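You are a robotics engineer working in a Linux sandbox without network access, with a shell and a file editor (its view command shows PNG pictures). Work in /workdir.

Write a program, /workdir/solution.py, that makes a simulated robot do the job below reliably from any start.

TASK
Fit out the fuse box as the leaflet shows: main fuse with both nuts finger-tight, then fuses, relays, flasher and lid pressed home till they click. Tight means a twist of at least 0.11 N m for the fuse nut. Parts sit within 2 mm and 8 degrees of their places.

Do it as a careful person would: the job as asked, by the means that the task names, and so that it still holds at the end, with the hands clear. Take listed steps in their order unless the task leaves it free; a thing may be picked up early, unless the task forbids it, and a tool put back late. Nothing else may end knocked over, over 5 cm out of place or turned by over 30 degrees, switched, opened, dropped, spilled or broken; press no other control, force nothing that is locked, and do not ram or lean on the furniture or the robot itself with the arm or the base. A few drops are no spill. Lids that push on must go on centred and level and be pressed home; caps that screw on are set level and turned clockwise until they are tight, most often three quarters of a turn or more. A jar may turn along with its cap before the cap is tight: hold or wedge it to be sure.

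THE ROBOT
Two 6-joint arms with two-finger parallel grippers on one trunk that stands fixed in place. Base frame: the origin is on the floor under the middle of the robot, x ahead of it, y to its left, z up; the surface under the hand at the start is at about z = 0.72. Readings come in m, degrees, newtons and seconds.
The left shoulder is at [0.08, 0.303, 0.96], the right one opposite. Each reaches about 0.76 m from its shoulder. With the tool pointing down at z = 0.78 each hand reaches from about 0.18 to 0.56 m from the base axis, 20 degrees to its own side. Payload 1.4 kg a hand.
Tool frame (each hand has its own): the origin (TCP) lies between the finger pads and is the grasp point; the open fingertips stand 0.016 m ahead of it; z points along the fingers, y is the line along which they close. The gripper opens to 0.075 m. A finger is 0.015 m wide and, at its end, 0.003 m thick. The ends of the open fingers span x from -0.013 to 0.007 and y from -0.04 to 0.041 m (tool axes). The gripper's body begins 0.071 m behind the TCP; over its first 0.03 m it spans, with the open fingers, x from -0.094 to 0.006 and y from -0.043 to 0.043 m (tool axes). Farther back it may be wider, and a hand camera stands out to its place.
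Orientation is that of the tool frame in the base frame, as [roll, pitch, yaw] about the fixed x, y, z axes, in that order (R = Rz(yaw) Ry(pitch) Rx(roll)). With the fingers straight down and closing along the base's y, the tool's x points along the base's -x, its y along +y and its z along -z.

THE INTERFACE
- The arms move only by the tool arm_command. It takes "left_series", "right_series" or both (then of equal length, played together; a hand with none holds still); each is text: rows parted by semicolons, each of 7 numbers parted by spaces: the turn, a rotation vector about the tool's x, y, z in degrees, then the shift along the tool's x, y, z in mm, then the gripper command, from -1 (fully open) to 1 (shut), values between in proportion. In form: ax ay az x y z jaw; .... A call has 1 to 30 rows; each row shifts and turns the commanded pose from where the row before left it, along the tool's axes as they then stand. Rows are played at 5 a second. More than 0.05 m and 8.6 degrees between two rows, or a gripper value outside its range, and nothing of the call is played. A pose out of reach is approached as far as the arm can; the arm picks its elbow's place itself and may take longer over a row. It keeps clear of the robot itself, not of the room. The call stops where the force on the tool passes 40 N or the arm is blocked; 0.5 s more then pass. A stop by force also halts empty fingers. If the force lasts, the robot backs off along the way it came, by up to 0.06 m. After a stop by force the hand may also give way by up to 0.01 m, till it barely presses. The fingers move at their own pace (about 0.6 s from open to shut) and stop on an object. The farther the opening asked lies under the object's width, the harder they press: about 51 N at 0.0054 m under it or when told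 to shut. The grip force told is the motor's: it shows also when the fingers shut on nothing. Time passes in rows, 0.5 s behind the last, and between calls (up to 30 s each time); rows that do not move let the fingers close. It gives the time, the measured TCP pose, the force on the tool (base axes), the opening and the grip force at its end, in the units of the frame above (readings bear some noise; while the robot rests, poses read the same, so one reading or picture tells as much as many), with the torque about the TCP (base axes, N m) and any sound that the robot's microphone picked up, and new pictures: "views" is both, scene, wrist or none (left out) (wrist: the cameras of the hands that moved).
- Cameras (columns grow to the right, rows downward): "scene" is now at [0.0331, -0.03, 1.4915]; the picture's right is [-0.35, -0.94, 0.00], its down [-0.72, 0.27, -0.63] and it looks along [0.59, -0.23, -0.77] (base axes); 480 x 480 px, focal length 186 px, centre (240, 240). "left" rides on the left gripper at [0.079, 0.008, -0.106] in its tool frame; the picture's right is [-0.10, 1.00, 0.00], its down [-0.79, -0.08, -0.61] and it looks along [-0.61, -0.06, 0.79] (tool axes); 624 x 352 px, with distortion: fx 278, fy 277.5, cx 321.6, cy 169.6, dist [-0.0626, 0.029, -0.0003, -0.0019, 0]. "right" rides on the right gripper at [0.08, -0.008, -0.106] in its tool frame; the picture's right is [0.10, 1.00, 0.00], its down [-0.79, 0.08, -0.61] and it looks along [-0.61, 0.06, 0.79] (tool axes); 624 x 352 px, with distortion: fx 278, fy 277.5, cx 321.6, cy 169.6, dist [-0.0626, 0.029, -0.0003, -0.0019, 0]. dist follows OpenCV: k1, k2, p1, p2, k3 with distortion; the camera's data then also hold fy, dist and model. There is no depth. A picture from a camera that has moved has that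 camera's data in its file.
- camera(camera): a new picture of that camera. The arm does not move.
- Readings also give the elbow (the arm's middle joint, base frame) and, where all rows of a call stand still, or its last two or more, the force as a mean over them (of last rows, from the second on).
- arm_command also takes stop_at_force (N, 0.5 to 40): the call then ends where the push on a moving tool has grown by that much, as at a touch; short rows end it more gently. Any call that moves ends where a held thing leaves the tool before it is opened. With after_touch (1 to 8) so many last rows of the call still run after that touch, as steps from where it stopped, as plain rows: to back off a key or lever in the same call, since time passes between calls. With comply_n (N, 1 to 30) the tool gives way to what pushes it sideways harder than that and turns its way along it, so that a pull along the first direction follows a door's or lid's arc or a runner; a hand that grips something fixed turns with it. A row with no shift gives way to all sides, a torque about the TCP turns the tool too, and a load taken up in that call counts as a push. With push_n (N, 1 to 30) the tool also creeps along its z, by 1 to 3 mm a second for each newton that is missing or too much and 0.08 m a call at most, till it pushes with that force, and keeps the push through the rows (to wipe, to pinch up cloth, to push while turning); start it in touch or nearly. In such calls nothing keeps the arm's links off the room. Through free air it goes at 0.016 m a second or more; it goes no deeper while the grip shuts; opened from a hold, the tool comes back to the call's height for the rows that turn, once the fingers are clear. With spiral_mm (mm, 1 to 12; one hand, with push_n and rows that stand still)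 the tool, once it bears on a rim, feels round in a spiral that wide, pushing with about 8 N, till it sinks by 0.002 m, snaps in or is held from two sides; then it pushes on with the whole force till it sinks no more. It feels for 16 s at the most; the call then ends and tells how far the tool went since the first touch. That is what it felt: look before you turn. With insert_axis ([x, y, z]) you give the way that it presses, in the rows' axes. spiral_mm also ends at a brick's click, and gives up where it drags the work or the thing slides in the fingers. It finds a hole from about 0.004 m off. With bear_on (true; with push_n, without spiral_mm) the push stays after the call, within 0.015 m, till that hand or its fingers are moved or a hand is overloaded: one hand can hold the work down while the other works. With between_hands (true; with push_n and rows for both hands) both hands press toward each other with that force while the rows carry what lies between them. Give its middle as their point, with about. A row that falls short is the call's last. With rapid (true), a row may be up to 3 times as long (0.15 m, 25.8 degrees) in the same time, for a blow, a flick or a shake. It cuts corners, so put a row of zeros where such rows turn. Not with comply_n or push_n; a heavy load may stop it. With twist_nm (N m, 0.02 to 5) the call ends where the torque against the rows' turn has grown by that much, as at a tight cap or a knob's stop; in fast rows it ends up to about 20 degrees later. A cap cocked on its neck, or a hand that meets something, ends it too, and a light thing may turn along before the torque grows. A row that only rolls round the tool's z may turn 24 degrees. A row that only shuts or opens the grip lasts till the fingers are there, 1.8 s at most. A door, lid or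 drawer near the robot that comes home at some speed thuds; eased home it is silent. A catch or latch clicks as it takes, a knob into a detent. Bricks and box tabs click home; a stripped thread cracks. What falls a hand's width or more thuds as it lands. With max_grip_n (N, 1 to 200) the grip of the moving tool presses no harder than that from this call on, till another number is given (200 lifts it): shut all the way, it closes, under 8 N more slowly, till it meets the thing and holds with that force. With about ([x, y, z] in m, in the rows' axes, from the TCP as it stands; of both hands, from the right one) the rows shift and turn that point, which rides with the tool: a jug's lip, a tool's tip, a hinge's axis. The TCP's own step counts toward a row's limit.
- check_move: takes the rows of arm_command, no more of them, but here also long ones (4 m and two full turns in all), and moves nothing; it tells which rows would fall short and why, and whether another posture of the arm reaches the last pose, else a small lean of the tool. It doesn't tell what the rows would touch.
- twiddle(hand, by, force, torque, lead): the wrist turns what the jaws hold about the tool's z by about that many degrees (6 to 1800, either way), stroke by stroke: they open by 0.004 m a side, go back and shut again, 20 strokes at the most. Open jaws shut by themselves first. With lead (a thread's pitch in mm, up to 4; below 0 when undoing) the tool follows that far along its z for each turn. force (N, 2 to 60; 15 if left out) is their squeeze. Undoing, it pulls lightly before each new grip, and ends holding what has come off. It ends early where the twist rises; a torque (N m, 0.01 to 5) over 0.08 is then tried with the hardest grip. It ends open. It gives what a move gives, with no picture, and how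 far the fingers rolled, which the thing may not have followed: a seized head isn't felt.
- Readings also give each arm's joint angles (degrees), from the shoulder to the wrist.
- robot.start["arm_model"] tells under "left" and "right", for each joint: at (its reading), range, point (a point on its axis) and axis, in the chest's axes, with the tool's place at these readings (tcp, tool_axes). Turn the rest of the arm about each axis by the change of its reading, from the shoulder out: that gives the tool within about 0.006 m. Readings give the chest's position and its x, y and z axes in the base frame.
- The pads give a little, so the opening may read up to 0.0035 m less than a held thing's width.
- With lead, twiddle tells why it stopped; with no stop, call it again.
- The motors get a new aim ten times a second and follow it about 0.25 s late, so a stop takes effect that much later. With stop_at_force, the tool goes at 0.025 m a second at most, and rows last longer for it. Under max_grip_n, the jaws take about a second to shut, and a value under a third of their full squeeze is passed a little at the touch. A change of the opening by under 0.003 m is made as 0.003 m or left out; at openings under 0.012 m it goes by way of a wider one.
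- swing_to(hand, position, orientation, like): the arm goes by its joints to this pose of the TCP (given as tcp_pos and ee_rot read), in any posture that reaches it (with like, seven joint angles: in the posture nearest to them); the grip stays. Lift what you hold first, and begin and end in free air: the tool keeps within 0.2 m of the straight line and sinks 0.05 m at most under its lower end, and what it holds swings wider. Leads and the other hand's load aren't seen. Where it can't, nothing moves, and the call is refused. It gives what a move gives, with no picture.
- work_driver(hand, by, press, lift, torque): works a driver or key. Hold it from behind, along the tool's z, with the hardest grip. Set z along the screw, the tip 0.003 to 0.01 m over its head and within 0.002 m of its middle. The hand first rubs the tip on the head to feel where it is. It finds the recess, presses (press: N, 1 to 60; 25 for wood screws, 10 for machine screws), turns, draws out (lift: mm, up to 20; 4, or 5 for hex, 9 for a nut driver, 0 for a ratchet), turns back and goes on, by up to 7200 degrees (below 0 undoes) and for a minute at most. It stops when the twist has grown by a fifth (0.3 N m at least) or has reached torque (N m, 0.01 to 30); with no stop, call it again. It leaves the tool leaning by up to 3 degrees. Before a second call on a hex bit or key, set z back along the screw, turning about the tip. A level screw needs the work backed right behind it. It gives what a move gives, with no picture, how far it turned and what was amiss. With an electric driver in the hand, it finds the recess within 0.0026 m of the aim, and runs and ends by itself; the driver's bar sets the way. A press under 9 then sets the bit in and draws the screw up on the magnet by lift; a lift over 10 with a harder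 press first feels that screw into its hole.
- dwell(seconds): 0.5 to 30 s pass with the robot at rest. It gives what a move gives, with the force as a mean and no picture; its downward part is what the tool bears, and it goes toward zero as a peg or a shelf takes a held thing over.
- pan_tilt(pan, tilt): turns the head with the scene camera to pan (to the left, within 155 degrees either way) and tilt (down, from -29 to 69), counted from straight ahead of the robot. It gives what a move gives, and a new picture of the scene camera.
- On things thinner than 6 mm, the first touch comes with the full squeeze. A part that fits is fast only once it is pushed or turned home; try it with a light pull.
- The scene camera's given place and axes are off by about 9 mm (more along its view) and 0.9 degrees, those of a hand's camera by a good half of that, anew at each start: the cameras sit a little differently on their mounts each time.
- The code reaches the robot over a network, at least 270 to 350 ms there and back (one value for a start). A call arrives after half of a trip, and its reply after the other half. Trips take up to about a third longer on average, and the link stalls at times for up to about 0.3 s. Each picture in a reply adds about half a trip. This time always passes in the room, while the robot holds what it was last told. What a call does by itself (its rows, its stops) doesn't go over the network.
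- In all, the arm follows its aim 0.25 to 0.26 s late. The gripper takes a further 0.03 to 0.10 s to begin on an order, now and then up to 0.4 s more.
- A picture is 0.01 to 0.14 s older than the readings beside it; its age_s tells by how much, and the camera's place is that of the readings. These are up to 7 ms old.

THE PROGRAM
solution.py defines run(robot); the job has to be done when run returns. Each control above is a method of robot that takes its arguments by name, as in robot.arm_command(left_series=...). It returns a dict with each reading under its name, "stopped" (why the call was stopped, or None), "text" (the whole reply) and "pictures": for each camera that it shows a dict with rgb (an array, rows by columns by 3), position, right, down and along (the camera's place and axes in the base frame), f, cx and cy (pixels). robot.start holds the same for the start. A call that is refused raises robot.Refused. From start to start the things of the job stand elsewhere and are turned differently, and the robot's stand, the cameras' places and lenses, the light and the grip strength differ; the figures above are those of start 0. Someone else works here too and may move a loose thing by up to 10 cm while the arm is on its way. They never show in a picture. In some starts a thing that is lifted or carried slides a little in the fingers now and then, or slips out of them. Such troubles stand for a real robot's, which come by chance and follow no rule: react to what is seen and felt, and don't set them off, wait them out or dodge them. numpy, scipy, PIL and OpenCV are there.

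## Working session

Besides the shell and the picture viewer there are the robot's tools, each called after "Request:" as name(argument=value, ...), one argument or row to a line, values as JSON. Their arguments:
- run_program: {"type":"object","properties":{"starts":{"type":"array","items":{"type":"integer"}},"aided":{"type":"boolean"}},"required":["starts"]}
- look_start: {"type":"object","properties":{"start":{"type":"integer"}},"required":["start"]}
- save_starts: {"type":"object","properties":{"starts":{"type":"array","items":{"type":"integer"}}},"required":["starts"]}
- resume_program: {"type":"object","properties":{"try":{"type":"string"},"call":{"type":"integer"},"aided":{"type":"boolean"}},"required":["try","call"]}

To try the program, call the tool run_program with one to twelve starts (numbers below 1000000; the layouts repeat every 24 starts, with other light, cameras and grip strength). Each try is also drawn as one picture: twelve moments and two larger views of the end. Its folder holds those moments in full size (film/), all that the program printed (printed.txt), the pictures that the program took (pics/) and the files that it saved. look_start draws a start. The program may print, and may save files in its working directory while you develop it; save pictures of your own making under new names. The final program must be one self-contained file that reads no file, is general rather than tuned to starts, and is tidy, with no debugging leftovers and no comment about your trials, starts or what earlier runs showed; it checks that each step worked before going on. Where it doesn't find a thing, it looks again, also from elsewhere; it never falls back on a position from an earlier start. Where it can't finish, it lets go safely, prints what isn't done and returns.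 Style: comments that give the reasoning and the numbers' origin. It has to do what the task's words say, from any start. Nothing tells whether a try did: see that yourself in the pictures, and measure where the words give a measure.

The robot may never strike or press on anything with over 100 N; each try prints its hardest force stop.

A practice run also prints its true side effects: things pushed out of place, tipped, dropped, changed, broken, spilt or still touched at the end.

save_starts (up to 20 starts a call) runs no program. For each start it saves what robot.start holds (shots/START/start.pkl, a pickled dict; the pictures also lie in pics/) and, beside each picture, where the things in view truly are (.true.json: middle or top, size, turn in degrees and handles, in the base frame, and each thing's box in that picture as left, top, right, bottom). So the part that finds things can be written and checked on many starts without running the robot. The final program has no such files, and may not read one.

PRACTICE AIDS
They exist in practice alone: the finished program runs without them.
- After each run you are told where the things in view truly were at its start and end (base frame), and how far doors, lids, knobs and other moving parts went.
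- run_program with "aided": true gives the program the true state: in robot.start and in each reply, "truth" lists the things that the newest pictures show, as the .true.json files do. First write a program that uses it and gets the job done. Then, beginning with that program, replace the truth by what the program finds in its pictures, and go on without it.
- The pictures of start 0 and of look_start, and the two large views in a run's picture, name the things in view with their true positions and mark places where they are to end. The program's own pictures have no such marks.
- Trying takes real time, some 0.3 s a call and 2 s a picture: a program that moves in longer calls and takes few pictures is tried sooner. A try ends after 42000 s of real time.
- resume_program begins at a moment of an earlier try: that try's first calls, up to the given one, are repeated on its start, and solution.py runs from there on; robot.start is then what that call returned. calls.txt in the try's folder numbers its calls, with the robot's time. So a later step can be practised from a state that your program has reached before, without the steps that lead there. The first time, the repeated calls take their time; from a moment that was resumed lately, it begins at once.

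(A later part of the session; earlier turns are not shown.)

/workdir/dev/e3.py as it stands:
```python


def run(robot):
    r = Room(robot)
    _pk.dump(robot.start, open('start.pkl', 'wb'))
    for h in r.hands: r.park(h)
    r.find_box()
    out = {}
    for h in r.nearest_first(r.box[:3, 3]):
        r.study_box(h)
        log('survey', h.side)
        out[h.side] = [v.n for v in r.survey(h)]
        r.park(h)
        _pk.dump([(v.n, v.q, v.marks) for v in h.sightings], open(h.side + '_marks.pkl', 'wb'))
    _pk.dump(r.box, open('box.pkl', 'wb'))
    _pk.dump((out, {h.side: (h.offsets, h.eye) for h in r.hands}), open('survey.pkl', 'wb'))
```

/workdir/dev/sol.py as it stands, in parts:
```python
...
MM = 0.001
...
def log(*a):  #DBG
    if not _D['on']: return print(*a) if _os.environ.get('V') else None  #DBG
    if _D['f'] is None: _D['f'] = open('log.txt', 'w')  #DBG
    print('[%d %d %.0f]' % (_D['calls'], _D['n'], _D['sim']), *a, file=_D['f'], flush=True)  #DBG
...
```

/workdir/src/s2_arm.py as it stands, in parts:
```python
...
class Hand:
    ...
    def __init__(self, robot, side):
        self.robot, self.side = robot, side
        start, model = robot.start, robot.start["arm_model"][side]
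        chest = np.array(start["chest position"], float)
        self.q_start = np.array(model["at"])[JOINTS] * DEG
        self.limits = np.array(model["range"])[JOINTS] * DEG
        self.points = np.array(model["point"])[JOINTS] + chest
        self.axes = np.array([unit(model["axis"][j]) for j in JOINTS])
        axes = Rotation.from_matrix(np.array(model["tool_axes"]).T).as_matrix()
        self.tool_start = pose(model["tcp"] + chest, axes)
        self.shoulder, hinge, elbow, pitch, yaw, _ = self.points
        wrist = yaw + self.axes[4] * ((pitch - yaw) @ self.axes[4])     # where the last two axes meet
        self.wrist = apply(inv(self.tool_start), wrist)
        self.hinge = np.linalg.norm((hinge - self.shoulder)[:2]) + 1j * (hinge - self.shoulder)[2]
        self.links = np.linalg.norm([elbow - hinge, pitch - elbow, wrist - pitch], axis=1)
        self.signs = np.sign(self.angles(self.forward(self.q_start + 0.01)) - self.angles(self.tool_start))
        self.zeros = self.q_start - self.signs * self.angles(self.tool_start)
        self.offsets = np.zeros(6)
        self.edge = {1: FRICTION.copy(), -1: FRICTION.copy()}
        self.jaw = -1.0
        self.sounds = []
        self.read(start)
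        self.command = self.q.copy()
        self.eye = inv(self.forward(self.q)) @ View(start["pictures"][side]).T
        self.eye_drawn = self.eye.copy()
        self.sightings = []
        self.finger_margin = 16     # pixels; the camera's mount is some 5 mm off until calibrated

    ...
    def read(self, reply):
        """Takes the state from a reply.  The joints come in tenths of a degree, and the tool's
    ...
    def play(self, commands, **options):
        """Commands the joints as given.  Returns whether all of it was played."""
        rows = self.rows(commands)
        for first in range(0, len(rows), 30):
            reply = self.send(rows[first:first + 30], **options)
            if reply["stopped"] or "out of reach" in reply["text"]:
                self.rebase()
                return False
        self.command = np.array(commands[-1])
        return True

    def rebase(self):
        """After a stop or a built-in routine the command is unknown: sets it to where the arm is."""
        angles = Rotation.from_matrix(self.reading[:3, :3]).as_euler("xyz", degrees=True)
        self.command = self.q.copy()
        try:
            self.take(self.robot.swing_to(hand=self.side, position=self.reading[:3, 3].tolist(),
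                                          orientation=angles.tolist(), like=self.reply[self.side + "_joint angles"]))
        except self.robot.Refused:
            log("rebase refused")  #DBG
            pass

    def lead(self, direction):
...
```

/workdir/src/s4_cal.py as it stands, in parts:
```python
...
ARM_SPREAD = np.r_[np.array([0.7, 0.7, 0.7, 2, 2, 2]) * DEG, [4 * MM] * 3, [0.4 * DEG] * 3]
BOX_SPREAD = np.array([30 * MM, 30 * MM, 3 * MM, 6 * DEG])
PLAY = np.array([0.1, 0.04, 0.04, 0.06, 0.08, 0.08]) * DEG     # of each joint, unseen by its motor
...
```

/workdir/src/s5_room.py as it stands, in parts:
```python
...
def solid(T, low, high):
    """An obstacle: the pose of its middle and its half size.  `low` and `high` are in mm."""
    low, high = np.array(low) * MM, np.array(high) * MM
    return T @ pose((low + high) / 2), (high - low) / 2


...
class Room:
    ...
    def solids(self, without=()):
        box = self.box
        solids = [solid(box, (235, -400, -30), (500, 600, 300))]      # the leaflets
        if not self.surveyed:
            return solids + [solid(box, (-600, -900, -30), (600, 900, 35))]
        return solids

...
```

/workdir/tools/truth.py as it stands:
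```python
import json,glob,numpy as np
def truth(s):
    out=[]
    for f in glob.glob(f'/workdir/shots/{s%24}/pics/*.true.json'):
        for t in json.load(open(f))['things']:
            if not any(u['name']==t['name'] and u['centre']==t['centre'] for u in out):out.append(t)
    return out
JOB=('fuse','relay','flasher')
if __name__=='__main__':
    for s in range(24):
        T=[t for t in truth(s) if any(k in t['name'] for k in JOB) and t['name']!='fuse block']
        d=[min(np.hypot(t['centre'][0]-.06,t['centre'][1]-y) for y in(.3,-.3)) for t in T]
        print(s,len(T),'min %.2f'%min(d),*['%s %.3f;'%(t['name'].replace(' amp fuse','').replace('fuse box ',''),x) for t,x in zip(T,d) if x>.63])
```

View /workdir/pics/a.png

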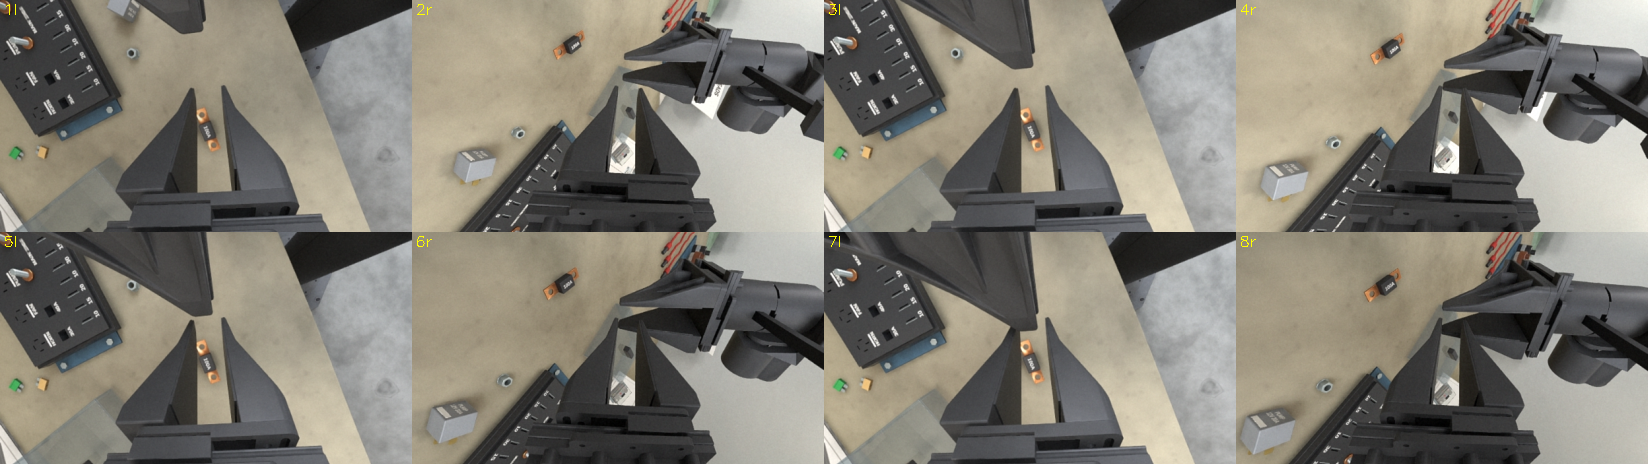

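```bash
cd /workdir && python3 - <<'E'
import sys;sys.path.insert(0,'tools')
from truth import *
print([min(t['foot_top_z'][0] for t in truth(s) if 'relay' in t['name']) for s in range(24)])
s=open('src/s5_room.py').read()
s=s.replace('''        solids = [solid(box, (235, -400, -30), (500, 600, 300))]      # the leaflets
''','''        solids = [solid(np.eye(4), (-100, -520, 820), (150, 520, 905)),     # the plate that carries the arms
                  solid(box, (235, -400, -30), (500, 600, 300))]            # the leaflets
''')
open('src/s5_room.py','w').write(s)
s=open('src/s4_cal.py').read().replace("30 * MM, 3 * MM","30 * MM, 1 * MM");open('src/s4_cal.py','w').write(s)
s=open('src/s2_arm.py').read()
s=s.replace('''        rows = self.rows(commands)
''','''        if self.adrift:
            self.rebase()
        rows = self.rows(commands)
''')
s=s.replace('''        except self.robot.Refused:
            log("rebase refused")  #DBG
            pass
''','''            self.adrift = False
        except self.robot.Refused:      # too near the robot's body: tried again before the next move
            log("rebase refused")  #DBG
            self.adrift = True
''')
s=s.replace("        self.sounds = []\n","        self.sounds = []\n        self.adrift = False\n")
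open('src/s2_arm.py','w').write(s)
E
tools/build dev/e3.py
```

```text
[0.72, 0.72, 0.72, 0.72, 0.72, 0.72, 0.72, 0.72, 0.72, 0.72, 0.72, 0.72, 0.72, 0.72, 0.72, 0.72, 0.72, 0.72, 0.72, 0.72, 0.72, 0.72, 0.72, 0.72]
```

Request:
run_program(
  starts=[18,2,3,7,9,10,11,14,16,19,20,23],
)

```text
start 18: the program ran to its end; ended at 298 s after 150 calls; force stops 0; side effects: none; picture: runs/017_start18/film.png
truly, at the start (base frame, m): main fuse middle [0.247, 0.086, 0.726], turned 18.0 degrees; ten amp fuse middle [0.69, 0.167, 0.722], turned 16.0 degrees; fifteen amp fuse middle [0.655, 0.092, 0.722], turned 23.0 degrees; twenty amp fuse middle [0.729, 0.094, 0.722], turned -153.0 degrees; ten amp fuse middle [0.72, -0.011, 0.722], turned -135.0 degrees; thirty amp fuse middle [0.505, 0.116, 0.727], turned -50.0 degrees; fifteen amp fuse middle [0.507, 0.097, 0.722], turned 60.0 degrees; five amp fuse middle [0.339, -0.009, 0.722], turned 12.0 degrees; twenty amp fuse middle [0.364, -0.083, 0.722], turned -170.0 degrees; horn relay middle [0.613, 0.202, 0.734], turned -125.0 degrees; fan relay middle [0.277, 0.04, 0.734], turned -108.0 degrees; pump relay middle [0.509, 0.248, 0.734], turned 11.0 degrees; flasher unit middle [0.353, 0.078, 0.734], turned -55.0 degrees; cartridge fuse middle [0.441, -0.114, 0.726], turned -134.0 degrees; cartridge fuse middle [0.692, 0.018, 0.726], turned 86.0 degrees; fuse nut middle [0.373, 0.038, 0.725], turned 146.0 degrees
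truly, at the end (base frame, m): main fuse middle [0.247, 0.086, 0.726], turned 18.0 degrees; ten amp fuse middle [0.69, 0.167, 0.722], turned 16.0 degrees; fifteen amp fuse middle [0.655, 0.092, 0.722], turned 23.0 degrees; twenty amp fuse middle [0.729, 0.094, 0.722], turned -153.0 degrees; ten amp fuse middle [0.72, -0.011, 0.722], turned -135.0 degrees; thirty amp fuse middle [0.505, 0.116, 0.727], turned -50.0 degrees; fifteen amp fuse middle [0.507, 0.097, 0.722], turned 60.0 degrees; twenty amp fuse middle [0.364, -0.083, 0.722], turned -170.0 degrees; horn relay middle [0.613, 0.202, 0.734], turned -125.0 degrees; fan relay middle [0.277, 0.04, 0.734], turned -108.0 degrees; pump relay middle [0.509, 0.248, 0.734], turned 11.0 degrees; flasher unit middle [0.353, 0.078, 0.734], turned -55.0 degrees; cartridge fuse middle [0.441, -0.114, 0.726], turned -134.0 degrees; cartridge fuse middle [0.692, 0.018, 0.726], turned 86.0 degrees; fuse box lid middle [0.236, 0.54, 0.749], turned 129.0 degrees; fuse box leaflet middle [0.648, 0.456, 0.853], turned -62.0 degrees

start 2: the program crashed; ended at 23 s after 8 calls; force stops 0; side effects: none; picture: runs/017_start2/film.png
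truly, at the start (base frame, m): main fuse middle [0.479, 0.305, 0.726], turned 67.0 degrees; ten amp fuse middle [0.57, -0.134, 0.722], turned -86.0 degrees; fifteen amp fuse middle [0.3, -0.262, 0.722], turned -134.0 degrees; twenty amp fuse middle [0.609, 0.004, 0.722], turned -73.0 degrees; ten amp fuse middle [0.336, -0.318, 0.722], turned 149.0 degrees; thirty amp fuse middle [0.398, 0.034, 0.722], turned -42.0 degrees; fifteen amp fuse middle [0.304, -0.055, 0.722], turned 6.0 degrees; five amp fuse middle [0.341, -0.098, 0.722], turned 133.0 degrees; twenty amp fuse middle [0.389, -0.133, 0.722], turned 143.0 degrees; horn relay middle [0.531, -0.439, 0.734], turned 36.0 degrees; fan relay middle [0.243, -0.285, 0.734], turned 75.0 degrees; pump relay middle [0.274, -0.203, 0.734], turned 77.0 degrees; flasher unit middle [0.485, -0.127, 0.734], turned -113.0 degrees; cartridge fuse middle [0.389, -0.018, 0.726], turned -27.0 degrees; cartridge fuse middle [0.61, -0.046, 0.726], turned 123.0 degrees; fuse nut middle [0.274, 0.115, 0.725], turned 129.0 degrees
truly, at the end (base frame, m): main fuse middle [0.479, 0.305, 0.726], turned 67.0 degrees; ten amp fuse middle [0.57, -0.134, 0.722], turned -86.0 degrees; fifteen amp fuse middle [0.3, -0.262, 0.722], turned -134.0 degrees; twenty amp fuse middle [0.609, 0.004, 0.722], turned -73.0 degrees; ten amp fuse middle [0.336, -0.318, 0.722], turned 149.0 degrees; thirty amp fuse middle [0.398, 0.034, 0.722], turned -42.0 degrees; fifteen amp fuse middle [0.304, -0.055, 0.722], turned 6.0 degrees; five amp fuse middle [0.341, -0.098, 0.722], turned 133.0 degrees; twenty amp fuse middle [0.389, -0.133, 0.722], turned 143.0 degrees; horn relay middle [0.531, -0.439, 0.734], turned 36.0 degrees; fan relay middle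 [0.243, -0.285, 0.734], turned 75.0 degrees; pump relay middle [0.274, -0.203, 0.734], turned 77.0 degrees; flasher unit middle [0.485, -0.127, 0.734], turned -113.0 degrees; cartridge fuse middle [0.389, -0.018, 0.726], turned -27.0 degrees; cartridge fuse middle [0.61, -0.046, 0.726], turned 123.0 degrees; fuse nut middle [0.274, 0.115, 0.725], turned 129.0 degrees
Traceback (most recent call last):
  File "solution.py", line 865, in run
    r.study_box(h)
    ~~~~~~~~~~~^^^
  File "solution.py", line 811, in study_box
    self.sight(hand, self.picture(hand, self.view_posture(hand, target, 0.28, 48 * MM)))
                     ~~~~~~~~~~~~^^^^^^^^^^^^^^^^^^^^^^^^^^^^^^^^^^^^^^^^^^^^^^^^^^^^^^
  File "solution.py", line 770, in picture
    self.travel(hand, posture)
    ~~~~~~~~~~~^^^^^^^^^^^^^^^
  File "solution.py", line 746, in travel
    hand.follow(self.route(hand, goal))
    ~~~~~~~~~~~^^^^^^^^^^^^^^^^^^^^^^^^
  File "solution.py", line 398, in follow
    raise Trouble("the %s arm was stopped: %s" % (self.side, self.reply["stopped"]))
<run_path>.Trouble: the left arm was stopped: None

start 3: the program ran to its end; ended at 300 s after 154 calls; force stops 0; side effects: none; picture: runs/017_start3/film.png
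truly, at the start (base frame, m): main fuse middle [0.268, 0.255, 0.726], turned -102.0 degrees; ten amp fuse middle [0.617, -0.233, 0.722], turned -136.0 degrees; fifteen amp fuse middle [0.625, -0.338, 0.722], turned 114.0 degrees; twenty amp fuse middle [0.619, -0.176, 0.722], turned -163.0 degrees; ten amp fuse middle [0.451, -0.165, 0.726], turned 90.0 degrees; thirty amp fuse middle [0.36, -0.146, 0.722], turned -64.0 degrees; fifteen amp fuse middle [0.297, -0.241, 0.722], turned -12.0 degrees; five amp fuse middle [0.623, -0.122, 0.722], turned -152.0 degrees; twenty amp fuse middle [0.281, -0.309, 0.722], turned -39.0 degrees; horn relay middle [0.353, -0.421, 0.734], turned -37.0 degrees; fan relay middle [0.613, 0.019, 0.734], turned 42.0 degrees; pump relay middle [0.609, -0.049, 0.734], turned 36.0 degrees; flasher unit middle [0.304, -0.076, 0.734], turned -170.0 degrees; cartridge fuse middle [0.5, -0.442, 0.726], turned 111.0 degrees; cartridge fuse middle [0.651, -0.425, 0.726], turned -102.0 degrees; fuse nut middle [0.347, 0.01, 0.725], turned -167.0 degrees
truly, at the end (base frame, m): main fuse middle [0.268, 0.255, 0.726], turned -102.0 degrees; ten amp fuse middle [0.617, -0.233, 0.722], turned -136.0 degrees; fifteen amp fuse middle [0.625, -0.338, 0.722], turned 114.0 degrees; twenty amp fuse middle [0.619, -0.176, 0.722], turned -163.0 degrees; ten amp fuse middle [0.451, -0.165, 0.726], turned 90.0 degrees; thirty amp fuse middle [0.36, -0.146, 0.722], turned -64.0 degrees; fifteen amp fuse middle [0.297, -0.241, 0.722], turned -12.0 degrees; five amp fuse middle [0.623, -0.122, 0.722], turned -152.0 degrees; twenty amp fuse middle [0.281, -0.309, 0.722], turned -39.0 degrees; horn relay middle [0.353, -0.421, 0.734], turned -37.0 degrees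; fan relay middle [0.613, 0.019, 0.734], turned 42.0 degrees; pump relay middle [0.609, -0.049, 0.734], turned 36.0 degrees; flasher unit middle [0.304, -0.076, 0.734], turned -170.0 degrees; cartridge fuse middle [0.5, -0.442, 0.726], turned 111.0 degrees; fuse box lid middle [0.527, 0.196, 0.749], turned 75.0 degrees; fuse block middle [0.47, -0.306, 0.728], turned -94.0 degrees

start 7: the program ran to its end; ended at 294 s after 154 calls; force stops 0; side effects: none; picture: runs/017_start7/film.png
truly, at the start (base frame, m): main fuse middle [0.426, 0.167, 0.726], turned 49.0 degrees; ten amp fuse middle [0.594, -0.263, 0.722], turned -3.0 degrees; fifteen amp fuse middle [0.593, -0.115, 0.722], turned 14.0 degrees; twenty amp fuse middle [0.566, -0.175, 0.722], turned 174.0 degrees; ten amp fuse middle [0.243, -0.072, 0.722], turned -109.0 degrees; thirty amp fuse middle [0.467, -0.185, 0.722], turned 79.0 degrees; fifteen amp fuse middle [0.287, -0.033, 0.722], turned -17.0 degrees; five amp fuse middle [0.575, -0.303, 0.722], turned -120.0 degrees; twenty amp fuse middle [0.34, -0.044, 0.722], turned -145.0 degrees; horn relay middle [0.268, -0.388, 0.734], turned 152.0 degrees; fan relay middle [0.356, 0.004, 0.734], turned 76.0 degrees; pump relay middle [0.664, -0.446, 0.734], turned -153.0 degrees; flasher unit middle [0.64, -0.129, 0.734], turned -2.0 degrees; cartridge fuse middle [0.567, -0.367, 0.726], turned -125.0 degrees; cartridge fuse middle [0.5, 0.071, 0.73], turned 59.0 degrees; fuse nut middle [0.581, 0.088, 0.725], turned -8.0 degrees
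truly, at the end (base frame, m): main fuse middle [0.426, 0.167, 0.726], turned 49.0 degrees; ten amp fuse middle [0.594, -0.263, 0.722], turned -3.0 degrees; fifteen amp fuse middle [0.593, -0.115, 0.722], turned 14.0 degrees; twenty amp fuse middle [0.566, -0.175, 0.722], turned 174.0 degrees; thirty amp fuse middle [0.467, -0.185, 0.722], turned 79.0 degrees; fifteen amp fuse middle [0.287, -0.033, 0.722], turned -17.0 degrees; five amp fuse middle [0.575, -0.303, 0.722], turned -120.0 degrees; twenty amp fuse middle [0.34, -0.044, 0.722], turned -145.0 degrees; horn relay middle [0.268, -0.388, 0.734], turned 152.0 degrees; fan relay middle [0.356, 0.004, 0.734], turned 76.0 degrees; pump relay middle [0.664, -0.446, 0.734], turned -153.0 degrees; flasher unit middle [0.64, -0.129, 0.734], turned -2.0 degrees; cartridge fuse middle [0.5, 0.071, 0.73], turned 59.0 degrees; fuse nut middle [0.581, 0.088, 0.725], turned -8.0 degrees; fuse nut middle [0.35, -0.102, 0.725], turned 113.0 degrees; fuse box lid middle [0.643, 0.219, 0.749], turned 88.0 degrees

start 9: the program ran to its end; ended at 302 s after 155 calls; force stops 0; side effects: none; picture: runs/017_start9/film.png
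truly, at the start (base frame, m): main fuse middle [0.306, 0.247, 0.726], turned -127.0 degrees; ten amp fuse middle [0.669, -0.098, 0.722], turned -81.0 degrees; fifteen amp fuse middle [0.356, -0.166, 0.722], turned 173.0 degrees; twenty amp fuse middle [0.455, -0.267, 0.722], turned -64.0 degrees; ten amp fuse middle [0.328, -0.013, 0.722], turned -112.0 degrees; thirty amp fuse middle [0.574, 0.223, 0.722], turned 35.0 degrees; fifteen amp fuse middle [0.382, -0.019, 0.722], turned -34.0 degrees; five amp fuse middle [0.704, -0.066, 0.722], turned 56.0 degrees; twenty amp fuse middle [0.314, 0.112, 0.722], turned -101.0 degrees; horn relay middle [0.536, 0.04, 0.736], turned -86.0 degrees; fan relay middle [0.655, 0.182, 0.734], turned 38.0 degrees; pump relay middle [0.639, 0.102, 0.734], turned 173.0 degrees; flasher unit middle [0.677, -0.241, 0.734], turned -82.0 degrees; cartridge fuse middle [0.378, 0.136, 0.726], turned -20.0 degrees; cartridge fuse middle [0.576, 0.17, 0.726], turned -145.0 degrees; fuse nut middle [0.375, 0.207, 0.725], turned 28.0 degrees
truly, at the end (base frame, m): main fuse middle [0.306, 0.247, 0.726], turned -127.0 degrees; ten amp fuse middle [0.669, -0.098, 0.722], turned -81.0 degrees; twenty amp fuse middle [0.455, -0.267, 0.722], turned -64.0 degrees; ten amp fuse middle [0.328, -0.013, 0.722], turned -112.0 degrees; thirty amp fuse middle [0.574, 0.223, 0.722], turned 35.0 degrees; five amp fuse middle [0.704, -0.066, 0.722], turned 56.0 degrees; twenty amp fuse middle [0.314, 0.112, 0.722], turned -101.0 degrees; horn relay middle [0.536, 0.04, 0.736], turned -86.0 degrees; fan relay middle [0.655, 0.182, 0.734], turned 38.0 degrees; pump relay middle [0.639, 0.102, 0.734], turned 173.0 degrees; flasher unit middle [0.677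, -0.241, 0.734], turned -82.0 degrees; cartridge fuse middle [0.378, 0.136, 0.726], turned -20.0 degrees; cartridge fuse middle [0.576, 0.17, 0.726], turned -145.0 degrees; fuse box lid middle [0.515, 0.437, 0.749], turned -103.0 degrees; fuse block middle [0.512, -0.086, 0.728], turned -84.0 degrees

start 10: the program ran to its end; ended at 296 s after 154 calls; force stops 0; side effects: none; picture: runs/017_start10/film.png
truly, at the start (base frame, m): main fuse middle [0.422, 0.164, 0.726], turned 2.0 degrees; ten amp fuse middle [0.281, -0.294, 0.722], turned -150.0 degrees; fifteen amp fuse middle [0.376, 0.018, 0.722], turned -173.0 degrees; twenty amp fuse middle [0.379, -0.297, 0.722], turned 146.0 degrees; ten amp fuse middle [0.646, -0.134, 0.722], turned -70.0 degrees; thirty amp fuse middle [0.494, -0.154, 0.722], turned 67.0 degrees; fifteen amp fuse middle [0.526, -0.134, 0.73], turned 159.0 degrees; five amp fuse middle [0.403, -0.111, 0.722], turned 71.0 degrees; twenty amp fuse middle [0.292, -0.023, 0.722], turned -80.0 degrees; horn relay middle [0.695, -0.232, 0.734], turned -118.0 degrees; fan relay middle [0.57, -0.453, 0.734], turned -119.0 degrees; pump relay middle [0.353, -0.169, 0.734], turned 3.0 degrees; flasher unit middle [0.322, -0.213, 0.734], turned 148.0 degrees; cartridge fuse middle [0.611, -0.026, 0.726], turned 17.0 degrees; fuse nut middle [0.585, 0.208, 0.725], turned 173.0 degrees; fuse nut middle [0.608, 0.024, 0.725], turned 49.0 degrees
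truly, at the end (base frame, m): main fuse middle [0.422, 0.164, 0.726], turned 2.0 degrees; ten amp fuse middle [0.281, -0.294, 0.722], turned -150.0 degrees; fifteen amp fuse middle [0.376, 0.018, 0.722], turned -173.0 degrees; twenty amp fuse middle [0.379, -0.297, 0.722], turned 146.0 degrees; ten amp fuse middle [0.646, -0.134, 0.722], turned -70.0 degrees; thirty amp fuse middle [0.494, -0.154, 0.722], turned 67.0 degrees; fifteen amp fuse middle [0.526, -0.134, 0.73], turned 159.0 degrees; five amp fuse middle [0.403, -0.111, 0.722], turned 71.0 degrees; horn relay middle [0.695, -0.232, 0.734], turned -118.0 degrees; fan relay middle [0.57, -0.453, 0.734], turned -119.0 degrees; pump relay middle [0.353, -0.169, 0.734], turned 3.0 degrees; flasher unit middle [0.322, -0.213, 0.734], turned 148.0 degrees; cartridge fuse middle [0.253, -0.359, 0.726], turned 123.0 degrees; cartridge fuse middle [0.611, -0.026, 0.726], turned 17.0 degrees; fuse nut middle [0.608, 0.024, 0.725], turned 49.0 degrees; fuse box lid middle [0.622, 0.375, 0.749], turned -106.0 degrees

start 11: the program ran to its end; ended at 283 s after 154 calls; force stops 0; side effects: none; picture: runs/017_start11/film.png
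truly, at the start (base frame, m): main fuse middle [0.376, 0.184, 0.726], turned -157.0 degrees; ten amp fuse middle [0.458, 0.093, 0.722], turned 142.0 degrees; fifteen amp fuse middle [0.439, 0.027, 0.722], turned 178.0 degrees; ten amp fuse middle [0.427, 0.125, 0.722], turned 43.0 degrees; thirty amp fuse middle [0.718, 0.154, 0.722], turned -165.0 degrees; fifteen amp fuse middle [0.654, -0.008, 0.722], turned 143.0 degrees; five amp fuse middle [0.333, 0.04, 0.722], turned 114.0 degrees; twenty amp fuse middle [0.41, 0.038, 0.722], turned -163.0 degrees; horn relay middle [0.565, -0.04, 0.737], turned -83.0 degrees; fan relay middle [0.53, 0.22, 0.737], turned 97.0 degrees; pump relay middle [0.633, -0.349, 0.734], turned -17.0 degrees; flasher unit middle [0.358, -0.16, 0.734], turned 94.0 degrees; cartridge fuse middle [0.5, -0.332, 0.726], turned 111.0 degrees; cartridge fuse middle [0.437, -0.024, 0.726], turned -107.0 degrees; fuse nut middle [0.548, 0.31, 0.725], turned 115.0 degrees; fuse nut middle [0.393, 0.059, 0.725], turned -14.0 degrees
truly, at the end (base frame, m): main fuse middle [0.376, 0.184, 0.726], turned -157.0 degrees; twenty amp fuse middle [0.761, -0.171, 0.722], turned 153.0 degrees; thirty amp fuse middle [0.718, 0.154, 0.722], turned -165.0 degrees; fifteen amp fuse middle [0.654, -0.008, 0.722], turned 143.0 degrees; horn relay middle [0.565, -0.04, 0.737], turned -83.0 degrees; fan relay middle [0.53, 0.22, 0.737], turned 97.0 degrees; pump relay middle [0.633, -0.349, 0.734], turned -17.0 degrees; flasher unit middle [0.358, -0.16, 0.734], turned 94.0 degrees; cartridge fuse middle [0.5, -0.332, 0.726], turned 111.0 degrees; fuse nut middle [0.548, 0.31, 0.725], turned 115.0 degrees; fuse box lid middle [0.372, 0.375, 0.749], turned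 -5.0 degrees

start 14: the program ran to its end; ended at 297 s after 154 calls; force stops 0; side effects: none; picture: runs/017_start14/film.png
truly, at the start (base frame, m): main fuse middle [0.333, 0.08, 0.726], turned -50.0 degrees; ten amp fuse middle [0.586, -0.444, 0.722], turned 81.0 degrees; fifteen amp fuse middle [0.351, -0.243, 0.722], turned 98.0 degrees; twenty amp fuse middle [0.322, -0.435, 0.722], turned -143.0 degrees; ten amp fuse middle [0.359, -0.364, 0.722], turned -154.0 degrees; thirty amp fuse middle [0.631, -0.44, 0.722], turned 154.0 degrees; fifteen amp fuse middle [0.66, -0.122, 0.722], turned 5.0 degrees; five amp fuse middle [0.601, -0.357, 0.722], turned 22.0 degrees; twenty amp fuse middle [0.603, -0.181, 0.722], turned -48.0 degrees; horn relay middle [0.308, -0.212, 0.734], turned -86.0 degrees; fan relay middle [0.439, -0.208, 0.737], turned -95.0 degrees; pump relay middle [0.631, -0.261, 0.734], turned -97.0 degrees; flasher unit middle [0.272, -0.347, 0.734], turned 89.0 degrees; cartridge fuse middle [0.603, -0.131, 0.726], turned -109.0 degrees; cartridge fuse middle [0.343, -0.017, 0.726], turned -57.0 degrees; fuse nut middle [0.309, 0.185, 0.725], turned 128.0 degrees
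truly, at the end (base frame, m): main fuse middle [0.333, 0.08, 0.726], turned -50.0 degrees; ten amp fuse middle [0.586, -0.444, 0.722], turned 81.0 degrees; fifteen amp fuse middle [0.351, -0.243, 0.722], turned 98.0 degrees; twenty amp fuse middle [0.322, -0.435, 0.722], turned -143.0 degrees; ten amp fuse middle [0.359, -0.364, 0.722], turned -154.0 degrees; thirty amp fuse middle [0.631, -0.44, 0.722], turned 154.0 degrees; fifteen amp fuse middle [0.66, -0.122, 0.722], turned 5.0 degrees; twenty amp fuse middle [0.603, -0.181, 0.722], turned -48.0 degrees; horn relay middle [0.308, -0.212, 0.734], turned -86.0 degrees; fan relay middle [0.439, -0.208, 0.737], turned -95.0 degrees; pump relay middle [0.631, -0.261, 0.734], turned -97.0 degrees; flasher unit middle [0.272, -0.347, 0.734], turned 89.0 degrees; cartridge fuse middle [0.603, -0.131, 0.726], turned -109.0 degrees; fuse box lid middle [0.531, 0.146, 0.749], turned -176.0 degrees; fuse block middle [0.484, -0.343, 0.728], turned -95.0 degrees; short lead boot middle [0.484, 0.576, 0.728], turned 175.0 degrees

start 16: the program ran to its end; ended at 302 s after 153 calls; force stops 0; side effects: none; picture: runs/017_start16/film.png
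truly, at the start (base frame, m): main fuse middle [0.53, 0.153, 0.726], turned -71.0 degrees; ten amp fuse middle [0.379, -0.106, 0.722], turned 24.0 degrees; fifteen amp fuse middle [0.238, -0.396, 0.722], turned 1.0 degrees; twenty amp fuse middle [0.376, -0.152, 0.722], turned 73.0 degrees; ten amp fuse middle [0.621, -0.393, 0.722], turned -115.0 degrees; thirty amp fuse middle [0.494, -0.071, 0.726], turned 63.0 degrees; fifteen amp fuse middle [0.707, -0.488, 0.722], turned -125.0 degrees; five amp fuse middle [0.6, -0.34, 0.722], turned -142.0 degrees; twenty amp fuse middle [0.351, -0.266, 0.722], turned 45.0 degrees; horn relay middle [0.643, -0.495, 0.734], turned 9.0 degrees; fan relay middle [0.619, -0.556, 0.734], turned -134.0 degrees; pump relay middle [0.255, -0.273, 0.734], turned 126.0 degrees; flasher unit middle [0.458, -0.645, 0.734], turned -120.0 degrees; cartridge fuse middle [0.298, -0.541, 0.726], turned -82.0 degrees; cartridge fuse middle [0.204, -0.358, 0.726], turned 138.0 degrees; fuse nut middle [0.346, -0.191, 0.725], turned 33.0 degrees
truly, at the end (base frame, m): main fuse middle [0.53, 0.153, 0.726], turned -71.0 degrees; ten amp fuse middle [0.379, -0.106, 0.722], turned 24.0 degrees; fifteen amp fuse middle [0.238, -0.396, 0.722], turned 1.0 degrees; twenty amp fuse middle [0.376, -0.152, 0.722], turned 73.0 degrees; ten amp fuse middle [0.621, -0.393, 0.722], turned -115.0 degrees; thirty amp fuse middle [0.494, -0.071, 0.726], turned 63.0 degrees; fifteen amp fuse middle [0.707, -0.488, 0.722], turned -125.0 degrees; five amp fuse middle [0.6, -0.34, 0.722], turned -142.0 degrees; twenty amp fuse middle [0.351, -0.266, 0.722], turned 45.0 degrees; horn relay middle [0.643, -0.495, 0.734], turned 9.0 degrees; fan relay middle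 [0.619, -0.556, 0.734], turned -134.0 degrees; pump relay middle [0.255, -0.273, 0.734], turned 126.0 degrees; flasher unit middle [0.458, -0.645, 0.734], turned -120.0 degrees; cartridge fuse middle [0.298, -0.541, 0.726], turned -82.0 degrees; cartridge fuse middle [0.204, -0.358, 0.726], turned 138.0 degrees; fuse nut middle [0.346, -0.191, 0.725], turned 33.0 degrees

start 19: the program ran to its end; ended at 267 s after 151 calls; force stops 0; side effects: none; picture: runs/017_start19/film.png
truly, at the start (base frame, m): main fuse middle [0.439, 0.184, 0.726], turned -123.0 degrees; ten amp fuse middle [0.355, -0.168, 0.722], turned 13.0 degrees; fifteen amp fuse middle [0.645, -0.278, 0.722], turned -122.0 degrees; twenty amp fuse middle [0.47, -0.179, 0.73], turned -10.0 degrees; ten amp fuse middle [0.375, -0.099, 0.722], turned -147.0 degrees; thirty amp fuse middle [0.408, -0.182, 0.722], turned 172.0 degrees; fifteen amp fuse middle [0.427, -0.134, 0.722], turned -130.0 degrees; five amp fuse middle [0.3, -0.295, 0.722], turned 164.0 degrees; twenty amp fuse middle [0.643, -0.188, 0.722], turned 89.0 degrees; horn relay middle [0.652, -0.402, 0.734], turned 152.0 degrees; fan relay middle [0.4, -0.015, 0.734], turned 173.0 degrees; pump relay middle [0.374, -0.383, 0.734], turned 45.0 degrees; flasher unit middle [0.272, -0.126, 0.734], turned 119.0 degrees; cartridge fuse middle [0.506, -0.476, 0.726], turned 95.0 degrees; cartridge fuse middle [0.656, -0.137, 0.726], turned 35.0 degrees; fuse nut middle [0.678, -0.001, 0.725], turned -171.0 degrees
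truly, at the end (base frame, m): main fuse middle [0.439, 0.184, 0.726], turned -123.0 degrees; ten amp fuse middle [0.355, -0.168, 0.722], turned 13.0 degrees; fifteen amp fuse middle [0.645, -0.278, 0.722], turned -122.0 degrees; twenty amp fuse middle [0.47, -0.179, 0.73], turned -10.0 degrees; ten amp fuse middle [0.375, -0.099, 0.722], turned -147.0 degrees; thirty amp fuse middle [0.408, -0.182, 0.722], turned 172.0 degrees; fifteen amp fuse middle [0.427, -0.134, 0.722], turned -130.0 degrees; five amp fuse middle [0.3, -0.295, 0.722], turned 164.0 degrees; twenty amp fuse middle [0.643, -0.188, 0.722], turned 89.0 degrees; horn relay middle [0.652, -0.402, 0.734], turned 152.0 degrees; fan relay middle [0.4, -0.015, 0.734], turned 173.0 degrees; pump relay middle [0.374, -0.383, 0.734], turned 45.0 degrees; flasher unit middle [0.272, -0.126, 0.734], turned 119.0 degrees; cartridge fuse middle [0.506, -0.476, 0.726], turned 95.0 degrees; cartridge fuse middle [0.656, -0.137, 0.726], turned 35.0 degrees; fuse nut middle [0.662, -0.08, 0.725], turned -40.0 degrees

start 20: the program ran to its end; ended at 296 s after 157 calls; force stops 0; side effects: none; picture: runs/017_start20/film.png
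truly, at the start (base frame, m): main fuse middle [0.431, 0.236, 0.726], turned -125.0 degrees; ten amp fuse middle [0.423, -0.47, 0.722], turned 98.0 degrees; fifteen amp fuse middle [0.574, -0.508, 0.722], turned 16.0 degrees; twenty amp fuse middle [0.67, -0.073, 0.722], turned 155.0 degrees; ten amp fuse middle [0.315, -0.223, 0.722], turned 175.0 degrees; thirty amp fuse middle [0.251, -0.392, 0.722], turned 120.0 degrees; fifteen amp fuse middle [0.335, -0.437, 0.722], turned -60.0 degrees; five amp fuse middle [0.441, -0.23, 0.722], turned -134.0 degrees; twenty amp fuse middle [0.661, -0.208, 0.722], turned 2.0 degrees; horn relay middle [0.291, -0.333, 0.734], turned -3.0 degrees; fan relay middle [0.612, -0.106, 0.734], turned -123.0 degrees; pump relay middle [0.474, -0.517, 0.734], turned 88.0 degrees; flasher unit middle [0.682, -0.299, 0.734], turned -26.0 degrees; cartridge fuse middle [0.592, -0.228, 0.726], turned -45.0 degrees; cartridge fuse middle [0.496, 0.022, 0.729], turned 116.0 degrees; fuse nut middle [0.535, 0.061, 0.725], turned 32.0 degrees
truly, at the end (base frame, m): main fuse middle [0.431, 0.236, 0.726], turned -125.0 degrees; ten amp fuse middle [0.423, -0.47, 0.722], turned 98.0 degrees; fifteen amp fuse middle [0.574, -0.508, 0.722], turned 16.0 degrees; twenty amp fuse middle [0.67, -0.073, 0.722], turned 155.0 degrees; ten amp fuse middle [0.315, -0.223, 0.722], turned 175.0 degrees; thirty amp fuse middle [0.251, -0.392, 0.722], turned 120.0 degrees; fifteen amp fuse middle [0.335, -0.437, 0.722], turned -60.0 degrees; five amp fuse middle [0.441, -0.23, 0.722], turned -134.0 degrees; twenty amp fuse middle [0.661, -0.208, 0.722], turned 2.0 degrees; horn relay middle [0.291, -0.333, 0.734], turned -3.0 degrees; fan relay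 middle [0.612, -0.106, 0.734], turned -123.0 degrees; pump relay middle [0.474, -0.517, 0.734], turned 88.0 degrees; flasher unit middle [0.682, -0.299, 0.734], turned -26.0 degrees; cartridge fuse middle [0.592, -0.228, 0.726], turned -45.0 degrees; fuse nut middle [0.371, -0.053, 0.725], turned -79.0 degrees; fuse box lid middle [0.722, 0.178, 0.749], turned 179.0 degrees

start 23: the program ran to its end; ended at 294 s after 157 calls; force stops 0; side effects: none; picture: runs/017_start23/film.png
truly, at the start (base frame, m): main fuse middle [0.301, 0.059, 0.726], turned -132.0 degrees; ten amp fuse middle [0.478, -0.374, 0.739], turned 13.0 degrees; fifteen amp fuse middle [0.396, -0.464, 0.722], turned 49.0 degrees; twenty amp fuse middle [0.677, -0.311, 0.722], turned 1.0 degrees; ten amp fuse middle [0.669, -0.123, 0.722], turned -98.0 degrees; thirty amp fuse middle [0.368, -0.101, 0.722], turned -70.0 degrees; fifteen amp fuse middle [0.276, -0.352, 0.722], turned -159.0 degrees; five amp fuse middle [0.46, -0.199, 0.722], turned 135.0 degrees; twenty amp fuse middle [0.534, -0.159, 0.729], turned -144.0 degrees; horn relay middle [0.29, -0.131, 0.734], turned -68.0 degrees; fan relay middle [0.585, -0.166, 0.734], turned -179.0 degrees; pump relay middle [0.595, -0.054, 0.734], turned 87.0 degrees; flasher unit middle [0.356, -0.293, 0.734], turned -135.0 degrees; cartridge fuse middle [0.421, -0.359, 0.726], turned 124.0 degrees; cartridge fuse middle [0.716, -0.182, 0.726], turned -158.0 degrees; fuse nut middle [0.554, 0.089, 0.725], turned -52.0 degrees
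truly, at the end (base frame, m): main fuse middle [0.301, 0.059, 0.726], turned -132.0 degrees; fifteen amp fuse middle [0.396, -0.464, 0.722], turned 49.0 degrees; ten amp fuse middle [0.669, -0.123, 0.722], turned -98.0 degrees; thirty amp fuse middle [0.368, -0.101, 0.722], turned -70.0 degrees; fifteen amp fuse middle [0.276, -0.352, 0.722], turned -159.0 degrees; five amp fuse middle [0.46, -0.199, 0.722], turned 135.0 degrees; twenty amp fuse middle [0.534, -0.159, 0.729], turned -144.0 degrees; horn relay middle [0.29, -0.131, 0.734], turned -68.0 degrees; fan relay middle [0.585, -0.166, 0.734], turned -179.0 degrees; pump relay middle [0.595, -0.054, 0.734], turned 87.0 degrees; flasher unit middle [0.356, -0.293, 0.734], turned -135.0 degrees; cartridge fuse middle [0.421, -0.359, 0.726], turned 124.0 degrees; cartridge fuse middle [0.716, -0.182, 0.726], turned -158.0 degrees; fuse nut middle [0.554, 0.089, 0.725], turned -52.0 degrees; fuse box lid middle [0.522, 0.247, 0.749], turned 97.0 degrees; long lead boot middle [0.312, 0.527, 0.728], turned 13.0 degrees
```

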